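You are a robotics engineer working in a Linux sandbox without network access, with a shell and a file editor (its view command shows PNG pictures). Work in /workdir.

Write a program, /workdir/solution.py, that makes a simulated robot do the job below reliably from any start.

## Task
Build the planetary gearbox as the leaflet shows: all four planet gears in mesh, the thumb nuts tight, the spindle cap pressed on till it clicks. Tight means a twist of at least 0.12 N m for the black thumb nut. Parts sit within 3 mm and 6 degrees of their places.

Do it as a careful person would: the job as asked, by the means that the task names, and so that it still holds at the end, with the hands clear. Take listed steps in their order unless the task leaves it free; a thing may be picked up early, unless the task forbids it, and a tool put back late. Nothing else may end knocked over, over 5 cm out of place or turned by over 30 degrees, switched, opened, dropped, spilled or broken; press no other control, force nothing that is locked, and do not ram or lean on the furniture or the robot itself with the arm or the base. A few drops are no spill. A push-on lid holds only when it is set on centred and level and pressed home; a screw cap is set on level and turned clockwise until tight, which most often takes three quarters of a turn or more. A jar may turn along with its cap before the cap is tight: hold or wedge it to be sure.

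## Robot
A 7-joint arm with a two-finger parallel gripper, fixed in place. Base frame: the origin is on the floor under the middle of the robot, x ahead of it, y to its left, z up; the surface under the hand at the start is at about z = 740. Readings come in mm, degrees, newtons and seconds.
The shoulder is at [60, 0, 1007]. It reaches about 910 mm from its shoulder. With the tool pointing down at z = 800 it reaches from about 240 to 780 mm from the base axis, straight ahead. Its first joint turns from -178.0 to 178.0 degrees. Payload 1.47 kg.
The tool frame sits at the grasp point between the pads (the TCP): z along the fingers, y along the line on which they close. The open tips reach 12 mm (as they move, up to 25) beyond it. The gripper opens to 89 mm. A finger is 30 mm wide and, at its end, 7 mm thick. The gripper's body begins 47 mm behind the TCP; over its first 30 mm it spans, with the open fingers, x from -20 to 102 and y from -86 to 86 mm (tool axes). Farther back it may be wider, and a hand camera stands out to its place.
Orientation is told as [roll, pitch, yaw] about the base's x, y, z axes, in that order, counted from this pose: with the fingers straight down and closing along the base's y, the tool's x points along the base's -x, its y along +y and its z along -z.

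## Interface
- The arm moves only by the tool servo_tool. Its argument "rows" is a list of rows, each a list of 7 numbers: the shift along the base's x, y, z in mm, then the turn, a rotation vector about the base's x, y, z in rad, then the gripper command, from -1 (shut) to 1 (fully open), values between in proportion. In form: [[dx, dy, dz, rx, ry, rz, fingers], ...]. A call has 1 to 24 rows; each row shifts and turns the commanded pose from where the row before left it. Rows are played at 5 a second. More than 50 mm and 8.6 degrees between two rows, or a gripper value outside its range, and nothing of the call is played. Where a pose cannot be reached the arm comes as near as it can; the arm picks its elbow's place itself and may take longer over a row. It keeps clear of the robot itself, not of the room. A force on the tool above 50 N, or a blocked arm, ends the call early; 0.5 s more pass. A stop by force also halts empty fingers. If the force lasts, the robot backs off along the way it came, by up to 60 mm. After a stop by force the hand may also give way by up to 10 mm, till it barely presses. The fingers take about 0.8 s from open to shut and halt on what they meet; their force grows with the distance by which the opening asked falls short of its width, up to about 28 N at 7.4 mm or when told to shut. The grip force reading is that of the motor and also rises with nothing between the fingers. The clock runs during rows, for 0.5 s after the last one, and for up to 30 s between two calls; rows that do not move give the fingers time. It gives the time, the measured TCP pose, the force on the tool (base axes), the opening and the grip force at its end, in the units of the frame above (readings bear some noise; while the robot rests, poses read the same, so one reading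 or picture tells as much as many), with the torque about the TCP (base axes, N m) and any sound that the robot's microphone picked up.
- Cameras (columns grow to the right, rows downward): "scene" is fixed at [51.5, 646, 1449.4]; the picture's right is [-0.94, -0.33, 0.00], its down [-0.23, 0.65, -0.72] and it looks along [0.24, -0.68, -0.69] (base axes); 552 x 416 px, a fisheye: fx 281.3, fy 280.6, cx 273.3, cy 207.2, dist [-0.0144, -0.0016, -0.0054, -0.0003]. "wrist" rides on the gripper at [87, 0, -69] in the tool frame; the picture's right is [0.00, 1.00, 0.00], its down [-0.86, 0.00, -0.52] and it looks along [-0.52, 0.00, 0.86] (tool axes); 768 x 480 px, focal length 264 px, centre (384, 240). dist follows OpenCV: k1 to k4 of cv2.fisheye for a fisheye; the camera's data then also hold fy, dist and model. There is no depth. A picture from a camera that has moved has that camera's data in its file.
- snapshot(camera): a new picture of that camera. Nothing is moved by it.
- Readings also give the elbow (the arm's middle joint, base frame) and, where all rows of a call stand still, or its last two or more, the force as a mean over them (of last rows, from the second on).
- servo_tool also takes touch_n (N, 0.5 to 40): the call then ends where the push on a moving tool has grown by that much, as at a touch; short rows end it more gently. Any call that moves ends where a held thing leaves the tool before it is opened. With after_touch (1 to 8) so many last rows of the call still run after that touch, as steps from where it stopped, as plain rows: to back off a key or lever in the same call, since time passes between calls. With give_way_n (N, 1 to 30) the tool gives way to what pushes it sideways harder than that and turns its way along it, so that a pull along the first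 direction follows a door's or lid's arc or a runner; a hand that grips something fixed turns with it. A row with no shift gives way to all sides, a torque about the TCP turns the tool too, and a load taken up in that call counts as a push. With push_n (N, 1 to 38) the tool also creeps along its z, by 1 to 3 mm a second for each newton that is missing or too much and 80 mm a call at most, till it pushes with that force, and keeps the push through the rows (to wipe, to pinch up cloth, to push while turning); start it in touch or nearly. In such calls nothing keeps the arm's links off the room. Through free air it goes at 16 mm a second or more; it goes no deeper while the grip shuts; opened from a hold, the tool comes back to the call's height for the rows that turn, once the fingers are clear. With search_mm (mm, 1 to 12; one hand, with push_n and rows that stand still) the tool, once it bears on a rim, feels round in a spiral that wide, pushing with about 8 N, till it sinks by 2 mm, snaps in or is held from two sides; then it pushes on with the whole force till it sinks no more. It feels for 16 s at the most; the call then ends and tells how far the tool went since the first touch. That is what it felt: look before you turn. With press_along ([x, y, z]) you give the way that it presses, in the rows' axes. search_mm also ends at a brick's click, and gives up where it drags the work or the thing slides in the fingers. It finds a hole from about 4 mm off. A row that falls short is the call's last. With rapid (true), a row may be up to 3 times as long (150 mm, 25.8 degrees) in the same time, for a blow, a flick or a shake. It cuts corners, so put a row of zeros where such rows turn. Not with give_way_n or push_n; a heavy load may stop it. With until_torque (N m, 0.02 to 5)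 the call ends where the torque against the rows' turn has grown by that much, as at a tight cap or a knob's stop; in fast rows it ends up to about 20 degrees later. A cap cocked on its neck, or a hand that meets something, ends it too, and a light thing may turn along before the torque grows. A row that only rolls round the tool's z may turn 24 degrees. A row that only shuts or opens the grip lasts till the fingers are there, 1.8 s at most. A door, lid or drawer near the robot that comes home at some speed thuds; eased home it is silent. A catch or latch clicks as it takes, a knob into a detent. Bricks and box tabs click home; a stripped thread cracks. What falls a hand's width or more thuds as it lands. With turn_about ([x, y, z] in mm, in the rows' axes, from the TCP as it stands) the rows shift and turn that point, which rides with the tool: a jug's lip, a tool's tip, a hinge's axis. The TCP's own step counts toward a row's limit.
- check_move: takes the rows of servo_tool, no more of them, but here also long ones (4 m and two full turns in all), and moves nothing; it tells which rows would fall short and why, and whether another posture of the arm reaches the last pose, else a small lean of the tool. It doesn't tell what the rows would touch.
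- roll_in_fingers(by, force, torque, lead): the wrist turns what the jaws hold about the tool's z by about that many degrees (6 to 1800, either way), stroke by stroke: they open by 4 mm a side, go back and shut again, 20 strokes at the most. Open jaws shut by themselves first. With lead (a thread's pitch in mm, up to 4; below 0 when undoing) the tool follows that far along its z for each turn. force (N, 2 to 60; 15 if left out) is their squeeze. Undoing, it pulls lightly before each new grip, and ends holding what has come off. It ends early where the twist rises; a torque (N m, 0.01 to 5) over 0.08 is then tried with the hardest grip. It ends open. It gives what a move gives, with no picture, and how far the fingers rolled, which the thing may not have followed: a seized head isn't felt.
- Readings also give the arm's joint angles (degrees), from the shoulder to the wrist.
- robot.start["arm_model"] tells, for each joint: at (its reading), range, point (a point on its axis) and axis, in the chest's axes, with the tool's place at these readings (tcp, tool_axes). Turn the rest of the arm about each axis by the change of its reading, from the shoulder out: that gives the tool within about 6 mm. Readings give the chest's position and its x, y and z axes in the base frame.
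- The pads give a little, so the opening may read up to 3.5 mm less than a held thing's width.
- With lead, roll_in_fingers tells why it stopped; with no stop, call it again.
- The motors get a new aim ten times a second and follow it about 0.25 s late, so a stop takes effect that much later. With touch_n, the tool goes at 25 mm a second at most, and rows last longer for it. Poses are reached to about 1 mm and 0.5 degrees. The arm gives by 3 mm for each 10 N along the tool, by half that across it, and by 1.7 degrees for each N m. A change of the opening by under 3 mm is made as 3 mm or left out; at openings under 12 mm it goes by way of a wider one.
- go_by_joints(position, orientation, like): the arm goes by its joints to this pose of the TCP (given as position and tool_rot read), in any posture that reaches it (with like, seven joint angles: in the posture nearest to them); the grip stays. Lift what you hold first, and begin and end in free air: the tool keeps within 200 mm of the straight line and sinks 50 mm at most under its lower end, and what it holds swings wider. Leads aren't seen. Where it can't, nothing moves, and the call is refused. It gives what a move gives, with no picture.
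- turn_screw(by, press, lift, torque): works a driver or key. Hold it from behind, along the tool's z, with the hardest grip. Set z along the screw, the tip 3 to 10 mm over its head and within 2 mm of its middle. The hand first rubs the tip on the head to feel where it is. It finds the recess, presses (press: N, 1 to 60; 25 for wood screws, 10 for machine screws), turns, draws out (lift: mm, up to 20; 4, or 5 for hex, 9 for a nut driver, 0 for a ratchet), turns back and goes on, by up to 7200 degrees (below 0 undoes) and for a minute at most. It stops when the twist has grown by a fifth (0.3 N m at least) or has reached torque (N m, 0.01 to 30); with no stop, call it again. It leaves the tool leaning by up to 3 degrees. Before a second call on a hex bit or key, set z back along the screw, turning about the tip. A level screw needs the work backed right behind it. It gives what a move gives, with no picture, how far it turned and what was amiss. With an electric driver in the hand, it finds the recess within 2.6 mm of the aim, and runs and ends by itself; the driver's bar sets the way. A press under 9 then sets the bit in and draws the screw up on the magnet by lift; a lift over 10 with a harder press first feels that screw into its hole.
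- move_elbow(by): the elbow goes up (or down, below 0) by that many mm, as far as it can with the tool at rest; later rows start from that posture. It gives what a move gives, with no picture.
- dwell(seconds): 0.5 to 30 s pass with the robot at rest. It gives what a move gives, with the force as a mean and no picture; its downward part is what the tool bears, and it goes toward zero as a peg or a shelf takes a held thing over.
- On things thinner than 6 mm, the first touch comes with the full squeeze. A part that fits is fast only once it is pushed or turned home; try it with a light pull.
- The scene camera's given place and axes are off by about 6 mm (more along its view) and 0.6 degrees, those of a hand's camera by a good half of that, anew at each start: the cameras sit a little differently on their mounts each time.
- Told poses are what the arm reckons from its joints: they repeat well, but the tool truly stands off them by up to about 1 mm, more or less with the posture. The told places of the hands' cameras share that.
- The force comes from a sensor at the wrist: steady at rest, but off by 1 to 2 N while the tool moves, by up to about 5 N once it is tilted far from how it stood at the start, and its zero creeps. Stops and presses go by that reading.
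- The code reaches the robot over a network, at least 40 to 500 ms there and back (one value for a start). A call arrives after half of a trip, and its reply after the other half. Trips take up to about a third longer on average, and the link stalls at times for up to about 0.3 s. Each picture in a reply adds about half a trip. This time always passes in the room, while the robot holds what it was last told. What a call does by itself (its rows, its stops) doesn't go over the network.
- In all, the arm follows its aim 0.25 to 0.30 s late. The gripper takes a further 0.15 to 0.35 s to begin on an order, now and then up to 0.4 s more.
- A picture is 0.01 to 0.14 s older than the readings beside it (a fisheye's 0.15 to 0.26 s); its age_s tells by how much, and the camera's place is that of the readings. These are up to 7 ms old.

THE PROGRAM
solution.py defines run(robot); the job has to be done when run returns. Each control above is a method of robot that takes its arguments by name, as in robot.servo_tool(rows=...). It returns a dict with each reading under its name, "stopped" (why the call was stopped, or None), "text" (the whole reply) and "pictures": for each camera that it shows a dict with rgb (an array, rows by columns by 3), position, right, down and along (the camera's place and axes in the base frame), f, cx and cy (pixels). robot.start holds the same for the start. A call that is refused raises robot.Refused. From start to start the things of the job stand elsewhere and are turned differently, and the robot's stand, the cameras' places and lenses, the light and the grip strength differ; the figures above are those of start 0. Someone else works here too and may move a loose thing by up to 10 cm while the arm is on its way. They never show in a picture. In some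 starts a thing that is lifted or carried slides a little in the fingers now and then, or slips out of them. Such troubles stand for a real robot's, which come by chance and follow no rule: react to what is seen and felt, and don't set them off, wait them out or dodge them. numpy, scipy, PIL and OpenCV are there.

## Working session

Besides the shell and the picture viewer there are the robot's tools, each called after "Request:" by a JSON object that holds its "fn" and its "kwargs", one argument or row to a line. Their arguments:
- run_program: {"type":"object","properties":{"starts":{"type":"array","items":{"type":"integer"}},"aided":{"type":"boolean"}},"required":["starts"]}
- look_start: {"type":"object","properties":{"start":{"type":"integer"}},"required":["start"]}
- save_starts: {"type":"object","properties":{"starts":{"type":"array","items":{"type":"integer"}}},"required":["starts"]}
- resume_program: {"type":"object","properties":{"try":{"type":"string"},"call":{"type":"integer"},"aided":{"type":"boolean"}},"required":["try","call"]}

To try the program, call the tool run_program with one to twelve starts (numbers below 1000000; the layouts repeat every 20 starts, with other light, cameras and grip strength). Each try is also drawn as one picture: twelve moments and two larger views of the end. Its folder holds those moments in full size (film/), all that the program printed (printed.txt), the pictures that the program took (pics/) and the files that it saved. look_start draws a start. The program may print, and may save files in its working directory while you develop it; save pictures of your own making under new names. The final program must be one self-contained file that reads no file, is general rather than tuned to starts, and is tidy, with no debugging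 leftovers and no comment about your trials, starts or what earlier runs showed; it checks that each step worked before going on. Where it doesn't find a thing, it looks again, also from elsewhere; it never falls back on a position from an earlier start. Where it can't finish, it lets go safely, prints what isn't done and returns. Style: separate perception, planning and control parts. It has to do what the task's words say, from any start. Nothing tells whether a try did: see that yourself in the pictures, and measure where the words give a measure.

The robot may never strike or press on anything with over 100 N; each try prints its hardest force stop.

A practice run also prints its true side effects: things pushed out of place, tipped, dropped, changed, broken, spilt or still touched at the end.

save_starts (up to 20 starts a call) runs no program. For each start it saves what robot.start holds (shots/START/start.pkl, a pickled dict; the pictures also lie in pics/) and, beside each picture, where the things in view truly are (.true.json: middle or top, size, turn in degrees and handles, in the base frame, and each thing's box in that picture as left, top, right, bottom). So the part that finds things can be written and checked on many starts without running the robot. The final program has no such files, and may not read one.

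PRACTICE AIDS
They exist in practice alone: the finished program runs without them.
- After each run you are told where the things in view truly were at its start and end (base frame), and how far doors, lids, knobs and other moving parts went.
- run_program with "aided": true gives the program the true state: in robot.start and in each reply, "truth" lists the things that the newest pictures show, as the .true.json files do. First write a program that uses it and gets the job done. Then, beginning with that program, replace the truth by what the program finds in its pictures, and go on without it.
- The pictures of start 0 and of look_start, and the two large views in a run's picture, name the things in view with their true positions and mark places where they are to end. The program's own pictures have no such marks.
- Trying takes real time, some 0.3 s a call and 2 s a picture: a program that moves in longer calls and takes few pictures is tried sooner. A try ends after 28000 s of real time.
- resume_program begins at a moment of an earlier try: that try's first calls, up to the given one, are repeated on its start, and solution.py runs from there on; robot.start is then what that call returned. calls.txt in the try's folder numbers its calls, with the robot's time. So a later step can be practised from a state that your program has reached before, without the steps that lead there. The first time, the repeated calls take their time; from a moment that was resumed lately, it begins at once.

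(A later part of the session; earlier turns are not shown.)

```bash
cd /workdir && cat src/80_job.py
```

```text
# =============================================================================
# The job: building
# =============================================================================

STEPS = ["bearing", "carrier", "ring", "sun"] + ["planet"] * 4 + ["bracket"] + ["nut"] * 3 + ["crank", "cap"]

# Height of each seat over the table, and how far above its seat a part first meets what it goes onto.
SEAT_HEIGHT = {"bearing": 10, "carrier": 17, "ring": 10, "sun": 23, "planet": 23, "bracket": 48.8, "nut": 56.4,
               "crank": 57, "cap": 66}
ENTRY = {"bearing": 66, "carrier": 59, "ring": 52.4, "sun": 53, "planet": 18.2, "bracket": 16.2, "nut": 6,
         "crank": 8, "cap": 10}
TOOTH_HEIGHT = 14.0
PITCH, THREAD_LENGTH = 1.0, 5.5
TIGHT = 0.12  # N m


def seats(bench, kind):
    """The poses in which the next part of this kind is in its place."""
    base = bench.base.pose
    spot, yaw, count = base([0, 0, SEAT_HEIGHT[kind]]), 0.0, len(bench.fitted(kind))

    def turned(part):
        return wrap(bench.fitted(part)[0].pose.yaw - base.yaw, PERIOD[part])

    if kind == "sun":
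        yaw = wrap(4 * turned("carrier"), 30)
    elif kind == "planet":
        by_ring, by_sun = 15 - 2 * turned("carrier"), 15 + 2 * turned("carrier") - turned("sun")
        spot, yaw = bench.fitted("carrier")[0].pose(PINS[count] + 6 * UP), by_ring + wrap(by_sun - by_ring, 30) / 2
    elif kind == "nut":
        spot = base(STUDS[count] + SEAT_HEIGHT[kind] * UP)
    elif kind == "crank":
        yaw = turned("sun")
    return [Pose.level(spot, base.yaw + yaw + extra) for extra in range(0, 360, PERIOD[kind] or 15)]


def nudges(kind, left):
    """Small turns and shifts that may free a part which sticks this far over its seat."""
    turns = [np.r_[0, 0, 0, 0, 0, np.radians(angle)] for angle in (5, -5, 10, -10)]
    near, far = ([np.r_[radius * towards(angle), 0, 0, 0] for angle in (0, 180, 60, 240, 120, 300)]
                 for radius in (0.8, 1.5))
    if kind == "planet" and abs(left - TOOTH_HEIGHT) < 2.2:
        return turns + near
    if kind == "crank":
        return turns[:2] + near + far
    return far if left > ENTRY[kind] - 2 else near


def in_place(seen, part):
    """Whether a part is seen where it was put; as it cannot sink into its seat, only a greater height counts."""
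    shift = seen.middle - part.middle
    askew = part.kind == "crank" and abs(wrap(seen.pose.yaw - part.pose.yaw)) > 4
    return np.linalg.norm(shift[:2]) < 2.7 and -6 < shift[2] < 2.7 and seen.pose.tilt < 6 and not askew


class Builder:
    """Puts the parts on the base one after another."""

    ATTEMPTS = 8
    SEATED = 2.0  # a part that stops less than this above its seat is home
    STROKE = 145.0  # the wrist turns a nut from this angle to its negative

    def __init__(self, robot):
        self.bench, self.linkage = Bench(), Linkage(robot.start)
        self.arm = Arm(robot, self.linkage, self.bench)
        self.planner = Planner(self.linkage, self.bench)
        self.scout = Scout(self.arm, self.planner, self.bench)
        self.steps = list(STEPS)
        self.missing = []  # (kind, where it was lost)
        self.faults = []

    def build(self):
        self.persist(self.scout.survey)
        self.persist(self.scout.find_base)
        self.persist(self.take_stock)
        while self.steps:
            self.planner.failed, self.bench.caution = [], 0.0
            self.persist(lambda: self.install(self.steps[0]))
            self.steps.pop(0)

    def persist(self, step):
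        """Runs a step until it works."""
        for _ in range(self.ATTEMPTS):
            try:
                self.tidy_up()
                return step()
            except Setback as setback:
                reason = str(setback)
                print(f"Trying again: {reason}.")
        raise Defeat(reason)

    def take_stock(self):
        known = [thing.kind for thing in self.bench.loose]
        wanted = [kind for index, kind in enumerate(STEPS) if STEPS[:index].count(kind) >= known.count(kind)]
        self.scout.take_stock(wanted)

    def tidy_up(self):
        """Empties the hand and finds again the parts that were lost."""
        held = self.arm.held
        if self.arm.has_lost_hold:
            self.lose(held.at(self.arm.pose @ held.pose))
            self.arm.held = None
            self.arm.lift_clear()
        elif held:
            self.arm.lift_clear()
            self.set_down()
        while self.missing:
            self.bench.loose.append(self.scout.find(*self.missing[0]))
            self.missing.pop(0)
        self.bench.strays = []

    def install(self, kind):
        """Takes a part to its place, first setting it upright or handier where no grip serves both ends."""
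        if kind == "crank":
            self.scout.check_hexagon()
        for _ in range(4):
            part, grip, direct = self.choose(kind)
            self.take(part, grip)
            seat = self.seat_for_held() if direct else None
            if seat is not None:
                return self.put_on(seat)
            self.set_down()
            self.tidy_up()
        raise Setback(f"the {kind} could not be brought into a grip that fits it")

    def choose(self, kind):
        """(part, grip, whether that grip also seats it) for the easiest part of a kind."""
        parts = sorted((thing for thing in self.bench.loose if thing.kind == kind),
                       key=lambda thing: (thing.pose.tilt > 3, np.linalg.norm(thing.middle - self.bench.base.middle)))
        for part in parts:
            grip = self.planner.direct_grip(part, seats(self.bench, kind), ENTRY[kind] + 20)
            if grip:
                return part, grip, True
        for part in parts:
            grip = self.planner.restaging_grip(part)
            if grip:
                return part, grip, False
        self.lose(parts[0])
        raise Setback(f"the hand cannot get at the {kind}")

    def lose(self, part):
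        """Notes that a part has to be sought, and is to be kept clear of till it is found."""
        self.bench.loose = [thing for thing in self.bench.loose if thing is not part]
        self.bench.strays.append(part)
        self.missing.append((part.kind, part.middle))

    def take(self, part, grip):
        """Picks a part up, after a look from just above it."""
        arm, tool = self.arm, part.pose @ grip.pose
        arm.travel(self.linkage.within_reach(tool.shifted(-60 * tool.axis)), grip.opening)
        spread = STANDING if part.pose.tilt < 1 else LYING
        seen = self.scout.refit(arm.look(), part, spread, self.scout.neighbours(part.middle, part))
        if seen.support < 0.4:
            self.planner.failed.append(tool)
            self.lose(part)
            raise Setback(f"the {part.kind} is no longer where it was")
        tool = seen.pose @ grip.pose
        arm.follow([tool.shifted(-25 * tool.axis)], 20)
        arm.feel(tool, 5)
        if arm.measured.gap_to(tool)[0] > 3.5 or not arm.close_on(grip.width):
            self.planner.failed.append(tool)
            arm.open_to(max(grip.opening, arm.opening + 7))
            arm.follow([self.linkage.within_reach(arm.pose.shifted(-50 * tool.axis))], 20)
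            for thing in sorted(self.bench.loose, key=lambda thing: np.linalg.norm(thing.middle - part.middle))[:1]:
                self.lose(thing)
            raise Setback(f"the fingers did not get round the {part.kind}")
        self.bench.loose.remove(part)
        arm.taken = arm.pose.inverse() @ seen.pose
        arm.taken.p[1] -= (arm.taken @ grip.pose).p[1]
        arm.held = seen.at(arm.taken)
        arm.lift_clear()
        self.scout.check_held(arm.look())

    def grip_on_held(self):
        return Grip(self.arm.held.pose.inverse(), self.arm.held_width, 0)

    def set_down(self):
        """Puts the held part on a free spot of a board."""
        arm, grip = self.arm, self.grip_on_held()
        part = arm.held.at(arm.pose @ arm.held.pose)
        pose = self.planner.resting(part, grip, self.planner.free_spots(part))[1]
        if pose is None:
            pose = self.planner.as_held(part, grip)
        tool = pose @ grip.pose
        arm.travel(tool.shifted(12 * UP))
        arm.feel(tool.shifted(-UP), 4, 3)
        arm.open_to(grip.opening)
        self.lose(part.at(pose))
        arm.follow([self.linkage.within_reach(arm.pose.shifted(-30 * tool.axis + 5 * UP))], 15)

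    def seat_for_held(self):
        """The seat that suits the part as it really sits in the fingers, or None."""
        kind, grip = self.arm.held.kind, self.grip_on_held()
        if not fit_for_seating(kind, grip):
            return None
        return self.planner.seating(grip, seats(self.bench, kind), ENTRY[kind] + 20, {})[1]

    def tool_for(self, pose):
        return pose @ self.arm.held.pose.inverse()

    def aim(self, seat):
        """Holds the part over its seat, measures both anew and gives the seat as it now is."""
        arm = self.arm
        for _ in range(3):
            tool = self.tool_for(seat)
            arm.travel(self.linkage.within_reach(tool.shifted(self.bench.headroom(tool, arm.opening, arm.held) * UP)))
            view = arm.look()
            firm = self.scout.check_held(view)
            if not self.scout.check_built(view):
                self.scout.find_base_again()
            elif firm:
                return min(seats(self.bench, arm.held.kind), key=lambda pose: pose.gap_to(seat)[1])
            if self.seat_for_held() is None:
                break
            seat = min(seats(self.bench, arm.held.kind), key=lambda pose: pose.gap_to(seat)[1])
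        raise Setback(f"the {arm.held.kind} could not be lined up with its place")

    def height_over(self, seat):
        return (self.arm.measured @ self.arm.held.pose).p[2] - seat.p[2]

    def lower(self, pose, start, force, stride=3.0):
        """Lowers the held part from `start` over a pose until it touches; tells how far over the pose it stopped."""
        tool = self.tool_for(pose)
        self.arm.follow([tool.shifted(start * UP)], 10, rest=2)
        self.arm.feel(tool.shifted(-4 * UP), force, stride)
        return self.height_over(pose)

    def work_in(self, seat, left):
        """Frees a part that has stopped short of its seat by setting it down again a little turned or aside."""
        while left > self.SEATED:
            stuck = left
            for nudge in [np.zeros(6), *nudges(self.arm.held.kind, left)]:
                left = self.lower(seat.nudged(nudge), left + 1.5, 8 if nudge.any() else 13, 2.0)
                if left < max(stuck - 2, self.SEATED):
                    seat = seat.nudged(nudge)
                    break
            else:
                break
        return left

    def insert(self, seat):
        """Lowers the held part onto its seat, and gives that seat."""
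        kind = self.arm.held.kind
        for attempt in range(3):
            seat = self.aim(seat)
            left = self.lower(seat, ENTRY[kind] + 4, 6)
            if attempt or left < ENTRY[kind] - 2 or kind == "crank":
                left = self.work_in(seat, left)
            if left > self.SEATED and attempt >= (1 if kind == "crank" else 2):
                self.arm.spiral(10, 3)
                self.arm.feel(self.arm.pose.shifted(-(self.height_over(seat) + 3) * UP), 8, 3)
                left = self.height_over(seat)
            if left < self.SEATED:
                return seat
            self.arm.lift_clear()
        raise Setback(f"the {kind} did not go down onto its seat")

    def put_on(self, seat):
        """Fits the held part.  A nut is checked by its twist and the cap by its click, all others by a look."""
        kind = self.arm.held.kind
        if kind in ("nut", "cap"):
            self.let_go(Thing(kind, self.fasten_nut(seat) if kind == "nut" else self.press_cap(seat)))
        else:
            seat = self.insert(seat)
            self.let_go(Thing(kind, self.set_crank(seat) if kind == "crank" else seat))
            self.confirm()

    def set_crank(self, seat):
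        """Turns the seated crank to where the leaflet shows it."""
        arm, shown = self.arm, Pose.level(seat.p, self.bench.base.pose.yaw)
        for _ in range(3):
            crank = self.scout.refit(arm.look(), arm.held.at(arm.measured @ arm.held.pose), SEATED, self.bench.built)
            if crank.support < 0.37 or crank.pose.tilt > 6:
                arm.lift_clear()
                self.scout.check_held(arm.look())
                raise Setback("the crank tipped in the fingers")
            angle = wrap(shown.yaw - crank.pose.yaw)
            if abs(angle) < 1.5:
                break
            arc = [arm.pose.turned(turn(UP, angle * share), seat.p) for share in np.linspace(0.2, 1, 5)]
            arm.follow(arc, touch_n=8)
        return shown

    def press_cap(self, seat):
        """Sets the cap on the spindle and presses it with the shut fingertips until it clicks."""
        arm = self.arm
        arm.clicked = False
        for _ in range(3):
            seat = self.aim(seat)
            if self.lower(seat, ENTRY["cap"] + 4, 6) < ENTRY["cap"] - 1.5:
                break
            arm.lift_clear()
        else:
            raise Setback("the cap did not go onto the spindle")
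        top = seat([0, 0, arm.held.shape.height])
        tool = self.linkage.posed(top + tip_depth(0) * UP, arm.side)
        arm.open_to(arm.opening + 7)
        arm.follow([tool.shifted(16 * UP)], 10)
        arm.open_to(0)
        for force in (15, 25, 35):
            arm.feel(tool.shifted(-(3 + 0.3 * force) * UP), force, 2.0)
            arm.follow([tool.shifted(12 * UP)], 10)
            if arm.clicked:
                return seat
        self.lose(Thing("cap", seat))
        raise Setback("the cap did not click")

    def let_go(self, part):
        arm = self.arm
        arm.open_to(arm.held_width + 7)
        self.bench.built.append(part)
        arm.rise(max(self.bench.headroom(arm.pose, arm.opening), TABLE_Z + 125 - arm.pose.p[2]))

    def confirm(self):
        """Checks that the part fitted last has stayed in its place."""
        view = self.arm.look()
        self.scout.check_built(view)
        part = self.bench.built.pop()
        seen = self.scout.refit(view, part, SEATED, self.bench.built)
        if seen.support < 0.4 or not in_place(seen, part):
            seen = self.scout.inspect(part.kind, part.middle)
        if seen is None:
            self.lose(part)
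            raise Setback(f"the {part.kind} has left its place")
        if not in_place(seen, part):
            self.bench.loose.append(seen)
            raise Setback(f"the {part.kind} does not sit in its place")
        self.bench.built.append(part)

    def fasten_nut(self, seat):
        """Sets the held nut on its stud and starts it, then runs it down and tightens it."""
        arm = self.arm
        seat = self.aim(min(seats(self.bench, "nut"),
                            key=lambda pose: abs(self.linkage.attitude(self.tool_for(pose))[1] - self.STROKE + 8)))
        if not -2.4 < self.lower(seat, ENTRY["nut"] + 4, 5, 2.0) - ENTRY["nut"] < 2:
            raise Setback("the nut did not land on its stud")
        start, side = arm.pose.shifted(-1.2 * UP), arm.side
        arm.follow([start.turned(turn(UP, -angle), seat.p).shifted(-angle / 360 * PITCH * UP)
                    for angle in np.arange(0, side + self.STROKE, 8)], until_torque=0.1)
        twist = self.run_down(seat, arm.held_width, THREAD_LENGTH - (side - arm.side) / 360 * PITCH)
        if twist < TIGHT / 2:
            self.give_up_nut(seat, "the nut did not take the thread")
        if twist < TIGHT:
            self.faults.append(f"a thumb nut took a twist of only {twist:.2f} N m")
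        return seat

    def run_down(self, seat, width, left):
        """Turns a nut that stands `left` over its seat, stroke by stroke; gives the greatest twist that it bore."""
        arm, sweep, twist = self.arm, 2 * self.STROKE, 0.0
        for _ in range(12):
            self.regrip(seat.shifted(max(left, 0) * UP), width)
            free = arm.roll(sweep, 23.5 if left > 1.3 else 12.1, sweep / 360 * PITCH, until_torque=TIGHT / 2)
            left -= (self.STROKE - arm.side) / 360 * PITCH
            if not free and left < 2:
                twist = max(twist, self.tighten(seat, width))
            if twist > 1.25 * TIGHT:
                break
        return twist

    def regrip(self, pose, width):
        """Lets go of the nut at this pose, turns the wrist back and grips it again."""
        arm = self.arm
        arm.open_to(width + 9)
        arm.roll(arm.side - self.STROKE, 23.5)
        arm.follow([self.linkage.posed(pose([0, 0, 8 + tip_depth(width)]), self.STROKE)])
        if not arm.close_on(width):
            self.give_up_nut(pose, "the nut came off its stud")

    def tighten(self, seat, width):
        """Turns the seated nut on in small steps, till the fingers slide on it; gives the greatest twist."""
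        arm, twists = self.arm, []
        self.regrip(seat, width)
        for _ in range(16):
            arm.roll(5, 2.5)
            twists.append(arm.twist)
        arm.open_to(width + 9)
        return max(twists) - arm.twist

    def give_up_nut(self, pose, reason):
        self.arm.open_to(2 * SHAPES["nut"].radius + 9)
        self.arm.rise(40)
        self.lose(Thing("nut", pose))
        raise Setback(reason)

    def withdraw(self):
        """Sets down what the hand still holds and takes the arm away."""
        try:
            if self.arm.held and not self.arm.has_lost_hold:
                self.arm.lift_clear()
                self.set_down()
            self.arm.held = None
            self.arm.regain_posture()
        except Setback as setback:
            print(f"The arm could not withdraw: {setback}.")


def run(robot):
    builder = Builder(robot)
    try:
        builder.build()
        print(f"All parts are fitted, but {'; '.join(builder.faults)}." if builder.faults else "The gearbox is built.")
    except Defeat as defeat:
        print(f"Stopped: {defeat}. Not fitted: {', '.join(builder.steps)}.")
    finally:
        builder.withdraw()
```

```bash
cd /workdir && cat src/60_arm.py && cat dev/exp6.py && grep -h EXP runs/016_start{57,60,63,64}/log.txt | cut -c1-260 | head -70
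```

```text
# =============================================================================
# Control
# =============================================================================

class Setback(Exception):
    """A step did not work, but may if it is tried again."""


class Refusal(Setback):
    """The robot would not make a move."""


class Defeat(Exception):
    """The job cannot go on."""


class Arm:
    """Moves the tool and the fingers, and takes pictures."""

    TOOL_AT_ZERO = np.diag([-1.0, 1.0, -1.0])
    STILL = np.zeros(6)

    def __init__(self, robot, linkage, bench):
        self.robot, self.linkage, self.bench = robot, linkage, bench
        self.reading, self.mount = robot.start, Mount()
        self.pose = self.measured  # where the tool was last sent or seen, which is steadier than a reading
        self.fingers, self.clicked = 1.0, False
        self.held, self.held_width = None, 0.0  # the part between the fingers, at its pose in the tool's frame
        self.taken = Pose()  # that pose when the part was taken or last slid

    @property
    def measured(self):
        axes = Rotation.from_euler("xyz", self.reading["tool_rot"], degrees=True).as_matrix()
        return Pose(self.reading["position"], axes @ self.TOOL_AT_ZERO)

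    @property
    def side(self):
        return self.linkage.attitude(self.pose)[1]

    @property
    def twist(self):
        return self.reading["torque"][2]

    @property
    def opening(self):
        return self.reading["grip_width"]

    @property
    def stop(self):
        return self.reading.get("stopped") or ""

    @property
    def has_lost_hold(self):
        return self.held is not None and self.opening < self.held_width - 5

    def call(self, control, goal=None, **arguments):
        """Runs a control of the robot that should leave the tool at `goal`; tells whether it ran to its end."""
        try:
            self.reading = getattr(self.robot, control)(**arguments)
        except self.robot.Refused as refusal:
            raise Refusal(f"the robot refused a move ({refusal})") from None
        self.pose = goal if goal and not self.stop and self.is_at(goal) else self.measured
        self.clicked |= any(sound in str(self.reading.get("heard")) for sound in ("snap", "click"))
        if "passed its limit" in self.stop or "blocked" in self.stop:
            self.bench.caution = min(self.bench.caution + 40, 120)
        if self.has_lost_hold:
            raise Setback(f"the {self.held.kind} slipped out of the fingers")
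        return not self.stop

    def play(self, steps, **options):
        for first in range(0, len(steps), 24):
            batch = steps[first:first + 24]
            rows = [[*map(float, step), self.fingers] for step in batch]
            if not self.call("servo_tool", reduce(Pose.nudged, batch, self.pose), rows=rows, **options):
                return False
        return True

    def follow(self, way, stride=45.0, rest=1, **options):
        """Goes through the waypoints in straight lines; tells whether nothing stopped it."""
        steps = []
        for start, goal in zip([self.pose, *way], way):
            shift, angle = start.gap_to(goal)
            count = int(max(shift / stride, angle / 8.4)) + 1
            if shift > 0.05 or angle > 0.02:
                steps += [start.step_to(goal) / count] * count
        return self.play(steps + [self.STILL] * rest, **options)

    def is_at(self, goal):
        shift, angle = self.measured.gap_to(goal)
        return shift < 5 and angle < 2.5

    def travel(self, goal, opening=None):
        """Goes to a pose by a route over the things on the table, setting the fingers on the way."""
        if opening is not None:
            self.fingers = self.command(opening)
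        for _ in range(2):
            way = route(self.linkage, self.bench, self.pose, goal, self.opening, self.held)
            self.follow(way, 21 if self.held else 45, rest=2)
            if self.is_at(goal):
                return
            self.play([self.STILL] * 3)
            self.regain_posture()
        raise Setback("the arm did not get where it was sent")

    def swing_to(self, goal):
        """Goes to a pose high over the table by the joints, into the posture with the elbow up."""
        orientation = Rotation.from_matrix(goal.R @ self.TOOL_AT_ZERO).as_euler("xyz", degrees=True)
        posture = self.linkage.posture(goal)
        try:
            self.call("go_by_joints", position=goal.p.tolist(), orientation=orientation.tolist(),
                      **({} if posture is None else {"like": posture.tolist()}))
        except Refusal:
            self.follow(route(self.linkage, self.bench, self.pose, goal, self.opening, self.held))

    def regain_posture(self):
        """Goes up and into the usual posture, with the tool pointing down."""
        high = np.r_[self.linkage.shoulder[:2], TABLE_Z + 340] + 430 * towards(self.linkage.bearing(self.pose.p))
        self.rise(80)
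        self.follow([self.linkage.within_reach(Pose(high, self.pose.R))])
        self.swing_to(self.linkage.posed(high, 0))

    def feel(self, goal, force, stride=5.0):
        """Goes slowly towards a pose; tells whether it got there without a touch of that force."""
        return self.follow([goal], stride, touch_n=force)

    def spiral(self, force, width):
        """Feels round for a hole while pressing down."""
        self.play([self.STILL] * 3, push_n=force, search_mm=width, press_along=[0, 0, -1])
        self.pose = self.measured

    def rise(self, height):
        return self.follow([self.linkage.within_reach(self.pose.shifted(height * UP))], 20)

    def lift_clear(self):
        """Rises straight up until the hand, and what it holds, is above everything near."""
        self.rise(max(self.bench.headroom(self.pose, self.opening, self.held), 5))

    def roll(self, angle, step, advance=0.0, **options):
        """Rolls about the tool's axis (clockwise from behind) in rows of at most `step`, advancing along it."""
        count = int(np.ceil(abs(angle) / step))
        axis = self.pose.axis
        return self.play([np.r_[advance * axis, np.radians(angle) * axis] / count] * count, **options)

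    @staticmethod
    def command(opening):
        return float(np.clip(2 * opening / FULL_OPENING - 1, -1, 1))

    def open_to(self, opening):
        self.held, self.fingers = None, self.command(opening)
        self.play([self.STILL] * 2)

    def close_on(self, width):
        """Grips with the full force; tells whether the fingers met something of about that width."""
        self.open_to(width - 12 if width > 30 else 0)
        self.held_width = self.opening
        return -3.5 < self.opening - width < 3

    def look(self):
        picture = self.robot.snapshot(camera="wrist")["pictures"]["wrist"]
        self.mount.learn(self.measured, camera_pose(picture))
        view = View(picture, self.mount, self.opening)
        self.pose = view.tool
        return view
# ---- dev: nut torque experiment ----
_take_stock = Builder.take_stock
def _ts(s): _take_stock(s); s.steps = ["ring", "bracket", "nut", "nut", "nut", "cap"]
Builder.take_stock = _ts
def _true(s, seat):
    T = s.arm.robot.truth or []
    n = [t for t in T if t['name'] == 'black thumb nut' and np.linalg.norm(np.array(t['centre'][:2]) - seat.p[:2]) < 12]
    b = [t for t in T if t['name'] == 'gearbox base']
    return f"nut {n[0]['yaw'] if n else None} base {b[0]['yaw'] if b else None} {b[0]['centre'][:2] if b else None}"
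def _steps(s, seat, width, press, count, step, height):
    arm = s.arm
    arm.open_to(width + 9)
    arm.roll(s.linkage.attitude(arm.pose)[1] - s.STROKE, 23.5)
    arm.follow([s.linkage.posed(seat.p + (height + tip_depth(width)) * UP, s.STROKE)])
    arm.look(); arm.play([arm.STILL] * 3)
    note('EXP zero', arm.reading['torque'], _true(s, seat), 'press', press, 'height', height)
    arm.close_on(width)
    if press: arm.follow([arm.pose.shifted(-press * UP)], 1.5)
    for k in range(count):
        arm.play([np.r_[0, 0, 0, 0, 0, -np.radians(step / 2)]] * 2)
        note('EXP', (k + 1) * step, 'Tz', arm.reading['torque'][2], 'F', arm.reading['ft_force'], 'z', arm.reading['position'][2], 'w', arm.opening, _true(s, seat))
    arm.open_to(width + 9)
    note('EXP open', arm.reading['torque'], _true(s, seat))
def _run_down(s, seat, width):
    arm, sweep = s.arm, 2 * s.STROKE
    grip_height = 8.5 + tip_depth(width); which = len(s.bench.fitted('nut'))
    for stroke in range(1, 10):
        left = max(5.5 - stroke * sweep / 360, 0)
        arm.roll(s.linkage.attitude(arm.pose)[1] - s.STROKE, 23.5)
        arm.follow([s.linkage.posed(seat.p + (left + grip_height) * UP, s.STROKE)])
        arm.close_on(width)
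        done = not arm.roll(sweep, 23.5 if left > 1.5 else 12.1, sweep / 360, until_torque=0.06) and stroke >= 6
        note('EXP stroke', stroke, s.STROKE - s.linkage.attitude(arm.pose)[1], arm.stop[:30])
        arm.open_to(width + 9)
        if done: break
    if which == 2:
        arm.roll(s.linkage.attitude(arm.pose)[1] - 60, 23.5)
        arm.follow([s.linkage.posed(seat.p + grip_height * UP, 60)])
        arm.look(); note('EXP before roll', _true(s, seat))
        arm.call('roll_in_fingers', by=180, force=40, torque=0.18, lead=1)
        note('EXP rolled', arm.reading['text'][:400].replace('\n', ' | '), _true(s, seat))
    _steps(s, seat, width, 2 if which == 1 else 0, 18, 5, 8.5)
    _steps(s, seat, width, 0, 8, 5, 5.5)
Builder.run_down = _run_down
[211s #130] EXP stroke 1 290.0 
[221s #135] EXP stroke 2 290.0 
[232s #140] EXP stroke 3 290.0 
[244s #145] EXP stroke 4 290.0 
[257s #150] EXP stroke 5 290.0 
[272s #155] EXP stroke 6 257.26 stopped in row 23: the torque 
[279s #161] EXP zero [-0.03, -0.03, -0.01] nut -51.0 base -43.0 [398.0, 252.0] press 0 height 8.5
[282s #163] EXP 5 Tz 0.05 F [0.6, -2.4, -0.1] z 830.0 w 24.6 nut -56.0 base -43.0 [398.0, 252.0]
[283s #164] EXP 10 Tz 0.05 F [0.3, -2.7, 0.4] z 830.0 w 24.6 nut -61.0 base -43.0 [398.0, 252.0]
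[284s #165] EXP 15 Tz 0.06 F [0.2, -2.6, 0.4] z 830.0 w 24.6 nut -66.0 base -43.0 [398.0, 252.0]
[285s #166] EXP 20 Tz 0.1 F [0.1, -2.0, 0.6] z 830.0 w 24.6 nut -70.0 base -43.0 [398.0, 252.0]
[286s #167] EXP 25 Tz 0.13 F [0.1, -2.7, 0.1] z 830.0 w 24.6 nut -73.0 base -43.0 [398.0, 252.0]
[287s #168] EXP 30 Tz 0.12 F [-1.3, -3.0, 1.4] z 829.9 w 24.6 nut -75.0 base -43.0 [398.0, 252.0]
[288s #169] EXP 35 Tz 0.08 F [0.3, -2.6, -0.2] z 829.9 w 24.6 nut -75.0 base -43.0 [398.0, 252.0]
[289s #170] EXP 40 Tz 0.08 F [-1.7, -2.7, 1.1] z 829.8 w 24.6 nut -75.0 base -43.0 [398.0, 252.0]
[290s #171] EXP 45 Tz 0.09 F [-0.7, -2.9, 1.1] z 829.8 w 24.6 nut -76.0 base -43.0 [398.0, 252.0]
[291s #172] EXP 50 Tz 0.06 F [-2.1, -2.1, 0.4] z 829.8 w 24.6 nut -76.0 base -43.0 [398.0, 252.0]
[292s #173] EXP 55 Tz 0.11 F [-1.8, -1.7, 0.4] z 829.8 w 24.6 nut -76.0 base -43.0 [398.0, 252.0]
[293s #174] EXP 60 Tz 0.11 F [0.0, -0.1, -0.3] z 829.7 w 24.6 nut -76.0 base -43.0 [398.0, 252.0]
[294s #175] EXP 65 Tz 0.12 F [-0.8, -2.1, 0.5] z 829.7 w 24.6 nut -76.0 base -43.0 [398.0, 252.0]
[295s #176] EXP 70 Tz 0.1 F [-2.3, -1.1, 1.0] z 829.7 w 24.6 nut -77.0 base -43.0 [398.0, 252.0]
[296s #177] EXP 75 Tz 0.12 F [-0.3, 0.0, 0.3] z 829.7 w 24.6 nut -77.0 base -43.0 [398.0, 252.0]
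[297s #178] EXP 80 Tz 0.13 F [-0.1, 0.1, -0.3] z 829.7 w 24.6 nut -77.0 base -43.0 [398.0, 252.0]
[298s #179] EXP 85 Tz 0.05 F [0.0, 0.6, 0.0] z 829.7 w 24.6 nut -77.0 base -43.0 [398.0, 252.0]
[300s #180] EXP 90 Tz 0.09 F [0.7, 0.5, 0.3] z 829.6 w 24.6 nut -78.0 base -43.0 [398.0, 252.0]
[301s #181] EXP open [-0.13, 0.11, 0.0] nut -78.0 base -43.0 [398.0, 252.0]
[306s #186] EXP zero [-0.11, -0.06, -0.01] nut -78.0 base -43.0 [398.0, 252.0] press 0 height 5.5
[308s #188] EXP 5 Tz 0.1 F [0.8, -2.1, 0.0] z 826.7 w 24.6 nut -78.0 base -43.0 [398.0, 252.0]
[310s #189] EXP 10 Tz 0.07 F [0.6, -2.4, 0.7] z 826.7 w 24.6 nut -78.0 base -43.0 [398.0, 252.0]
[310s #190] EXP 15 Tz 0.12 F [0.5, -2.6, 0.8] z 826.6 w 24.6 nut -78.0 base -43.0 [398.0, 252.0]
[312s #191] EXP 20 Tz 0.13 F [-0.1, -1.6, 1.2] z 826.6 w 24.6 nut -78.0 base -43.0 [398.0, 252.0]
[313s #192] EXP 25 Tz 0.12 F [0.0, -2.6, 0.8] z 826.5 w 24.6 nut -79.0 base -43.0 [398.0, 252.0]
[314s #193] EXP 30 Tz 0.14 F [0.3, -2.4, 0.9] z 826.4 w 24.6 nut -79.0 base -43.0 [398.0, 252.0]
[315s #194] EXP 35 Tz 0.13 F [0.0, -2.8, 0.4] z 826.3 w 24.6 nut -79.0 base -43.0 [398.0, 252.0]
[316s #195] EXP 40 Tz 0.07 F [-0.2, -2.5, 0.5] z 826.1 w 24.6 nut -79.0 base -43.0 [398.0, 252.0]
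[317s #196] EXP open [-0.09, 0.03, 0.0] nut -79.0 base -43.0 [398.0, 252.0]
[369s #219] EXP stroke 1 290.0 
[380s #224] EXP stroke 2 290.0 
[392s #229] EXP stroke 3 290.0 
[403s #234] EXP stroke 4 290.0 
[418s #239] EXP stroke 5 290.0 
[432s #244] EXP stroke 6 268.24 stopped in row 23: the torque 
[440s #250] EXP zero [-0.01, -0.03, 0.0] nut 98.0 base -44.0 [398.0, 252.0] press 2 height 8.5
[444s #253] EXP 5 Tz 0.06 F [-2.3, -0.7, 5.1] z 830.0 w 24.6 nut 93.0 base -44.0 [398.0, 252.0]
[445s #254] EXP 10 Tz 0.1 F [-2.1, -0.4, 4.6] z 830.0 w 24.6 nut 88.0 base -44.0 [398.0, 252.0]
[446s #255] EXP 15 Tz 0.08 F [-1.5, -0.1, 4.7] z 829.8 w 24.6 nut 86.0 base -44.0 [398.0, 252.0]
[447s #256] EXP 20 Tz 0.09 F [-1.2, -0.6, 4.0] z 829.4 w 24.6 nut 86.0 base -44.0 [398.0, 252.0]
[448s #257] EXP 25 Tz 0.1 F [1.3, 0.1, 1.4] z 829.5 w 24.6 nut 84.0 base -44.0 [398.0, 252.0]
[449s #258] EXP 30 Tz 0.11 F [0.4, 0.5, 3.0] z 829.4 w 24.6 nut 81.0 base -44.0 [398.0, 252.0]
[450s #259] EXP 35 Tz 0.08 F [0.0, 0.0, 3.4] z 829.1 w 24.6 nut 81.0 base -44.0 [398.0, 252.0]
[451s #260] EXP 40 Tz 0.1 F [0.1, -0.2, 3.5] z 828.9 w 24.6 nut 81.0 base -44.0 [398.0, 252.0]
[452s #261] EXP 45 Tz 0.11 F [-1.1, -0.9, 3.5] z 828.7 w 24.6 nut 80.0 base -44.0 [398.0, 252.0]
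[453s #262] EXP 50 Tz 0.14 F [-1.4, -1.0, 4.1] z 828.6 w 24.6 nut 78.0 base -44.0 [398.0, 252.0]
[454s #263] EXP 55 Tz 0.12 F [-1.9, -1.0, 1.3] z 828.5 w 24.6 nut 78.0 base -44.0 [398.0, 252.0]
[455s #264] EXP 60 Tz 0.17 F [-0.4, -0.5, 0.1] z 828.5 w 24.6 nut 77.0 base -44.0 [398.0, 252.0]
[456s #265] EXP 65 Tz 0.1 F [-0.6, -2.6, 0.6] z 828.4 w 24.6 nut 77.0 base -44.0 [398.0, 252.0]
[457s #266] EXP 70 Tz 0.1 F [-2.7, -2.1, 1.3] z 828.2 w 24.6 nut 77.0 base -44.0 [398.0, 252.0]
[458s #267] EXP 75 Tz 0.07 F [-2.1, -1.7, 1.4] z 828.2 w 24.6 nut 76.0 base -44.0 [398.0, 252.0]
[460s #268] EXP 80 Tz 0.1 F [-2.2, -1.2, 0.5] z 828.1 w 24.6 nut 76.0 base -44.0 [398.0, 252.0]
[460s #269] EXP 85 Tz 0.07 F [-2.3, -2.3, 1.1] z 828.1 w 24.6 nut 76.0 base -44.0 [398.0, 252.0]
[462s #270] EXP 90 Tz 0.14 F [-2.7, -0.6, 0.0] z 828.0 w 24.6 nut 76.0 base -44.0 [398.0, 252.0]
[463s #271] EXP open [0.0, -0.03, 0.0] nut 76.0 base -44.0 [398.0, 252.0]
[468s #276] EXP zero [-0.05, -0.05, 0.0] nut 76.0 base -44.0 [398.0, 252.0] press 0 height 5.5
[471s #278] EXP 5 Tz 0.15 F [-0.3, 0.2, 0.5] z 827.0 w 24.6 nut 76.0 base -44.0 [398.0, 252.0]
[472s #279] EXP 10 Tz 0.14 F [-0.4, 0.4, 0.1] z 827.0 w 24.6 nut 75.0 base -44.0 [398.0, 252.0]
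[473s #280] EXP 15 Tz 0.11 F [-0.4, 0.1, -0.3] z 827.0 w 24.6 nut 75.0 base -44.0 [398.0, 252.0]
[474s #281] EXP 20 Tz 0.12 F [-0.7, 0.1, 0.7] z 827.0 w 24.6 nut 75.0 base -44.0 [398.0, 252.0]
[475s #282] EXP 25 Tz 0.11 F [-0.3, 0.5, -0.1] z 827.0 w 24.6 nut 74.0 base -44.0 [398.0, 252.0]
[476s #283] EXP 30 Tz 0.06 F [-0.7, 0.1, 0.5] z 827.0 w 24.6 nut 74.0 base -44.0 [398.0, 252.0]
[477s #284] EXP 35 Tz 0.08 F [0.1, -0.5, 0.2] z 827.0 w 24.6 nut 74.0 base -44.0 [398.0, 252.0]
```

```bash
cd /workdir && cat dev/watch.py dev/trace.py && cat tmp/t52.py tmp/t50.py tmp/t51.py && cat dev/lib.py
```

```text
# ---- dev: log the key methods ----
KIND={'gearbox base':'base','thrust bearing':'bearing','planet carrier':'carrier','ring gear':'ring','sun gear':'sun','planet gear':'planet','top bracket':'bracket','black thumb nut':'nut','gearbox crank':'crank','spindle cap':'cap'}
def _fmt(x):
    if isinstance(x, Pose): return _ps(x)
    if isinstance(x, Grip): return f"<grip w{x.width:.0f} c{x.cost:.1f} lean{angle_between(x.pose.axis,-UP):.0f} p{np.round(x.pose.p,1)}>"
    if isinstance(x, View): return 'view'
    if isinstance(x, (tuple, list)): return '(' + ', '.join(_fmt(y) for y in x) + ')'
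    if isinstance(x, (float, np.floating)): return f"{x:.2f}"
    return str(x)
def _watch(cls, name, args=True, before=False, after=None):
    f = getattr(cls, name)
    def g(s, *a, **k):
        if before: note('>>', name, _fmt(a) if args else '')
        t0 = _tm.process_time(); r = f(s, *a, **k)
        try:
          if not before or r is not None or after: note('==', name, _fmt(a) if args and not before else '', '' if r is None and after else '-> ' + _fmt(r), after(s) if after else '', f'cpu{_tm.process_time()-t0:.1f}')
        except Exception as e: note('== log failed', name, repr(e))
        return r
    setattr(cls, name, g)
def _truth(s, kinds=None):
    T = s.arm.robot.truth or []
    return 'TRUTH ' + '; '.join(f"{KIND[t['name']]} {t['centre']} y{t['yaw']:.0f} t{t.get('tilt',0)}" for t in T if t['name'] in KIND and (kinds is None or KIND[t['name']] in kinds) and (not s.bench.built or np.linalg.norm(np.array(t['centre'][:2]) - s.bench.base.pose.p[:2]) < 80))
def _held(s):
    h = s.arm.held; return f"p{np.round(h.pose.p,1)} axis{np.round(np.degrees(h.pose.axis[:2]),1)} yaw{heading(h.pose.R[:,0]):.1f} s{h.support:.2f}"
_watch(Scout, 'inspect'); _watch(Scout, 'find', before=True)
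_watch(Scout, 'draw_overview', after=lambda s: (np.round([b.mean(0) for b in s.bench.boards]).tolist(), None if s.bench.leaflet is None else len(s.bench.leaflet)))
_watch(Scout, 'find_base', after=lambda s: (s.bench.base, s.arm.mount.error.p, np.degrees(turn_vector(s.arm.mount.error.R))))
_watch(Scout, 'check_held', False, after=_held)
_watch(Scout, 'check_built', False, after=lambda s: [(t.kind, np.round(t.pose.p[:2], 1).tolist(), round(float(wrap(t.pose.yaw - (s.bench.base.pose.yaw if t.kind != 'base' else 0), PERIOD[t.kind])), 1), round(float(t.support), 2)) for t in s.bench.built if t.kind in ('base', 'carrier', 'sun')])
_refit = Scout.refit
def _r(s, view, thing, spread, *a):
    r = _refit(s, view, thing, spread, *a)
    if spread in (STANDING, LYING, SEATED): st = thing.pose.step_to(r.pose); note('== seen', thing.kind, np.round(st[:3], 1), np.round(np.degrees(st[3:]), 1), f's{r.support:.2f}')
    return r
Scout.refit = _r
_watch(Builder, 'choose'); _watch(Builder, 'lower', False); _watch(Builder, 'set_down', before=True); _watch(Builder, 'tighten', False); _watch(Builder, 'run_down', False)
_watch(Builder, 'put_on', False, after=lambda s: _truth(s, ('base', s.bench.built[-1].kind)) if s.arm.robot.truth else '')
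_watch(Planner, 'resting', False) if 0 else None
_init = Setback.__init__
def _sb(s, *a): _init(s, *a); note('!! SETBACK', *a)
Setback.__init__ = _sb
def print(*a, _p=print, **k):
    if k: return _p(*a, **k)
    note('PRINT', *a)
    if not str(a[0]).startswith('Trying'): _p(*a)
# ---- dev instrumentation ----
import pickle as _pk, time as _tm, traceback as _tb
np.set_printoptions(precision=2, suppress=True, linewidth=200)
_LOG = open('log.txt', 'w'); _PICS = []; _STATE = {'n': 0, 't': 0.0}
def note(*a):
    print(f"[{_STATE['t']:.0f}s #{_STATE['n']}]", *[round(float(x), 2) if isinstance(x, (float, np.floating)) else x for x in a], file=_LOG, flush=True)
def _ps(p): return f"p{np.round(p.p,2)} yaw{p.yaw:.1f} tilt{p.tilt:.1f}"
Thing.__repr__ = lambda s: f"<{s.kind} {_ps(s.pose)} s{s.support:.2f}>"
class _Traced:
    def __init__(s, robot):
        s._r = robot; s.start = robot.start; s.Refused = robot.Refused; s.truth = robot.start.get('truth')
    def __getattr__(s, name):
        def call(**kw):
            r = getattr(s._r, name)(**kw); _STATE['n'] += 1
            if 'time' in r: _STATE['t'] = r['time']
            if r.get('truth'): s.truth = r['truth']
            opts = {k: (np.round(v, 2).tolist() if isinstance(v, (list, float)) else v) for k, v in kw.items() if k != 'rows'}
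            if 'rows' in kw: opts['n'] = len(kw['rows']); opts['d'] = np.round(np.sum(kw['rows'], 0)[:3], 1).tolist()
            if name == 'snapshot':
                pic = dict(r['pictures'][kw['camera']]); pic['rgb'] = cv2.imencode('.png', pic['rgb'])[1]
                _PICS.append(dict(pic=pic, pose=_STATE.get('pose'), width=_STATE.get('w'), truth=r.get('truth'), n=_STATE['n']))
                note('  snap', len(_PICS) - 1)
            elif 'position' in r:
                _STATE['pose'] = (np.array(r['position']), Rotation.from_euler('xyz', r['tool_rot'], degrees=True).as_matrix() @ np.diag([-1., 1, -1])); _STATE['w'] = r['grip_width']
                extra = [l for l in r['text'].splitlines() if l.split(':')[0].strip() not in r and 'joints allow' not in l and not l.startswith('truth')]
                note('  ', name, opts, '->', r['position'], r['tool_rot'], 'F', r.get('mean force') or r['ft_force'], 'T', r['torque'], 'w', r['grip_width'], r['grip_force'], 'q', np.round(r['joint angles']).astype(int).tolist(),
                     {k: v for k, v in r.items() if k not in ('stopped', 'text', 'time', 'position', 'tool_rot', 'ft_force', 'mean force', 'torque', 'grip_width', 'grip_force', 'joint angles', 'elbow', 'pictures', 'truth', 'chest position', 'chest axes') and 'joints allow' not in k} or '', str(r['stopped'] or '')[:110], ' | '.join(extra)[:400])
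            else: note('  ', name, r['text'][:300])
            return r
        return call
_run = run
def run(robot):
    try: _run(_Traced(robot))
    except Exception:
        note(_tb.format_exc()); print('CRASH', _tb.format_exc()[-200:])
    finally: _pk.dump(_PICS, open('log.pkl', 'wb'))
import re,sys,glob,numpy as np
def traces(r):
    rows=[]; out=[]
    for l in open(r+'/log.txt'):
        m=re.search(r"servo_tool \{(.*?)\} -> \[([^\]]*)\] \[([^\]]*)\] F \[([^\]]*)\] T \[([^\]]*)\] w (\S+) (\S+)",l)
        if m: rows.append([float(m[5].split(',')[2]),float(m[6]),float(m[7]),float(m[2].split(',')[2]),float(m[4].split(',')[2])])
        if '== tighten' in l: out.append(np.array(rows[-18:]))
    return out
if __name__=='__main__':
  for r in sorted(sum([glob.glob(f'runs/{x}_start*') for x in sys.argv[1:]],[])):
    T=traces(r)
    if T: print(r[-3:],'grip',round(np.mean([t[1:-1,2].mean() for t in T]),1),'plateau',[round(float(np.median(t[9:-1,0])-t[-1,0]),2) for t in T][:9], end=' | ' if int(r[-3:])%2==0 else '\n')
  print()
  for t in traces('runs/028_start147')[-8:]: print(np.round(t[:,0]*100).astype(int),t[5,1:])
  for t in traces('runs/025_start132')[-2:]: print(np.round(t[:,0]*100).astype(int),t[5,1:])
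exec(open('/workdir/dev/lib.py').read())
L,V,tint,txt=run_data('028_start155')
ims=[]
for n in (350,353,384,386,405,408,427,430):
    v=upto(L,V,n,1)[0]; c=v.tool([0,0,22]); im=crop(v,c,24,320); im=np.ascontiguousarray((255*(im/255.)**0.7).astype(np.uint8))
    t=Thing('nut',v.tool@Pose([0,0.1,29],turn([1,0,0],180))); f=fit([v],t,FIRM,(),NEAR_FIT,axes=v.tool.R)
    ims.append(label(im,f'{n} straight fit s{f.support:.2f}'))
cv2.imwrite('tmp/a.png',np.vstack([np.hstack(ims[0::2]),np.hstack(ims[1::2])]))
import re,sys,glob,numpy as np,collections
S=collections.defaultdict(list)
for r in sorted(sum([glob.glob(f'runs/{x}_start*') for x in sys.argv[1:]],[])):
    t=open(r+'/log.txt').read()
    for l in t.splitlines():
        m=re.search(r'== choose \((\w+)',l)
        if m: kind=m[1]
        m=re.search(r'#(\d+)\] == check_held +-> (\w+) (p\[.*) s(\S+) cpu',l)
        if m:
            S[kind].append(float(m[4]))
            if m[2]=='False' or float(m[4])<0.42: print(r[5:8],r[-3:],m[1],kind,m[2],m[3],m[4])
for k,v in S.items(): print(k,len(v),np.percentile(v,[0,5,25,50]).round(2))
import sys,glob,time,json; sys.path.insert(0,'/workdir')
from tools import *
for _f in sorted(glob.glob('/workdir/src/*.py')): exec(compile(open(_f).read(),_f,'exec'))
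np.set_printoptions(precision=2,suppress=True,linewidth=170)
KIND={'gearbox base':'base','thrust bearing':'bearing','planet carrier':'carrier','ring gear':'ring','sun gear':'sun','planet gear':'planet','top bracket':'bracket','black thumb nut':'nut','gearbox crank':'crank','spindle cap':'cap'}
def true_thing(t):
    k=KIND[t['name']]; s=SHAPES[k]; R=turn(UP,t['yaw']); c=(s.low+s.high)/2
    return Thing(k,Pose(np.array(t['centre'])-R@c,R))
def views_of(L):
    m=Mount()
    for l in L:
        if 'pic' in l: m.learn(Pose(*l['pose']),camera_pose(l['pic']))
    return [View(l['pic'],m,l.get('width',89)) for l in L if 'pic' in l]
def overlay(view,things,n=380,others=(),zoom=1.25,focus=None):
    U=[]
    for t in things:
        P=t.pose(list(t.shape.edges(t.pose.inverse()(view.camera.p)))[0]); k=view.shows(P)
        for o in [*things,*others]: k&=~o.hides(P,view.camera.p)
        U.append(view.pixels(P[k]))
    uv=np.vstack([view.pixels(t.pose(t.shape.corners)) for t in (focus or things)]); lo=uv.min(0); hi=uv.max(0); c=(lo+hi)/2; h=(hi-lo).max()/2*zoom; sc=n/2/h
    A=np.array([[sc,0,n/2-sc*c[0]],[0,sc,n/2-sc*c[1]]])
    im=gam(cv2.warpAffine(view.rgb[:,:,::-1],A,(n,n),flags=cv2.INTER_CUBIC))
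    for u in np.vstack(U)@A[:,:2].T+A[:,2]: cv2.circle(im,tuple((u*16).astype(int)),10,(255,255,0),-1,cv2.LINE_AA,4)
    return im
def label(im,s): cv2.putText(im,s,(3,14),0,0.45,(0,0,0),3); cv2.putText(im,s,(3,14),0,0.45,(255,255,255),1); return im
S9=[0,1,2,6,7,8,10,13,15,16,17,19]
def data(s,run='009'):
    """log, calibrated views, truth dicts"""
    L=load(f'{run}_start{s}'); V=views_of(L); th={}
    for l in L:
        for t in l['truth']: th[(t['name'],tuple(t['centre']))]=t
    T=list(th.values()); b=true_thing([t for t in T if t['name']=='gearbox base'][0])
    W=V[3:6]+sorted(V[6:],key=lambda v:np.linalg.norm(v.tool.p-b.middle))[:3]
    r=fit(V[3:6],b,STANDING,calibrate=True); r=fit(W,r,STANDING,calibrate=True,prior=b.pose); r=fit(W,r,STANDING,calibrate=True,rounds=NEAR_FIT,prior=b.pose)
    if 'V' in sys.argv[0]: print(s,round(r.support,2),b.pose.step_to(r.pose)[:3],V[0].mount.error.p,np.degrees(turn_vector(V[0].mount.error.R)),[int(np.linalg.norm((v.tool.p-b.middle)[:2])) for v in W])
    return L,V,T
def poly(t): return Pose.level(t['centre'],t['yaw'])(np.c_[rectangle(*t['size'][:2]),np.zeros(4)])[:,:2]
import re
def run_data(run):
    """log entries, calibrated views, tint, log text"""
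    L=load(run); V=views_of(L); txt=open(f'/workdir/runs/{run}/log.txt').read()
    e=[np.array(eval(x)) for x in re.findall(r'array\((\[[^\]]*\])\)',[l for l in txt.splitlines() if '== find_base' in l][0])]
    V[0].mount.error=Pose(e[0],Rotation.from_rotvec(np.radians(e[1])).as_matrix())
    return L,V,table_tint(V[:4]),txt
def upto(L,V,n,k=2): return [v for l,v in zip(L,V) if l['n']<=n][-k:]
def crop(v,c,half=60,n=380):
    cut=swing(v.camera.axis,c-v.camera.p)@v.camera.R; u=np.linspace(-half,half,n)
    px=v.pixels(np.array(c)+np.stack(np.meshgrid(u,u),-1)@cut[:,:2].T).astype(np.float32)
    return gam(cv2.remap(np.ascontiguousarray(v.rgb[:,:,::-1]),px,None,cv2.INTER_CUBIC))
```

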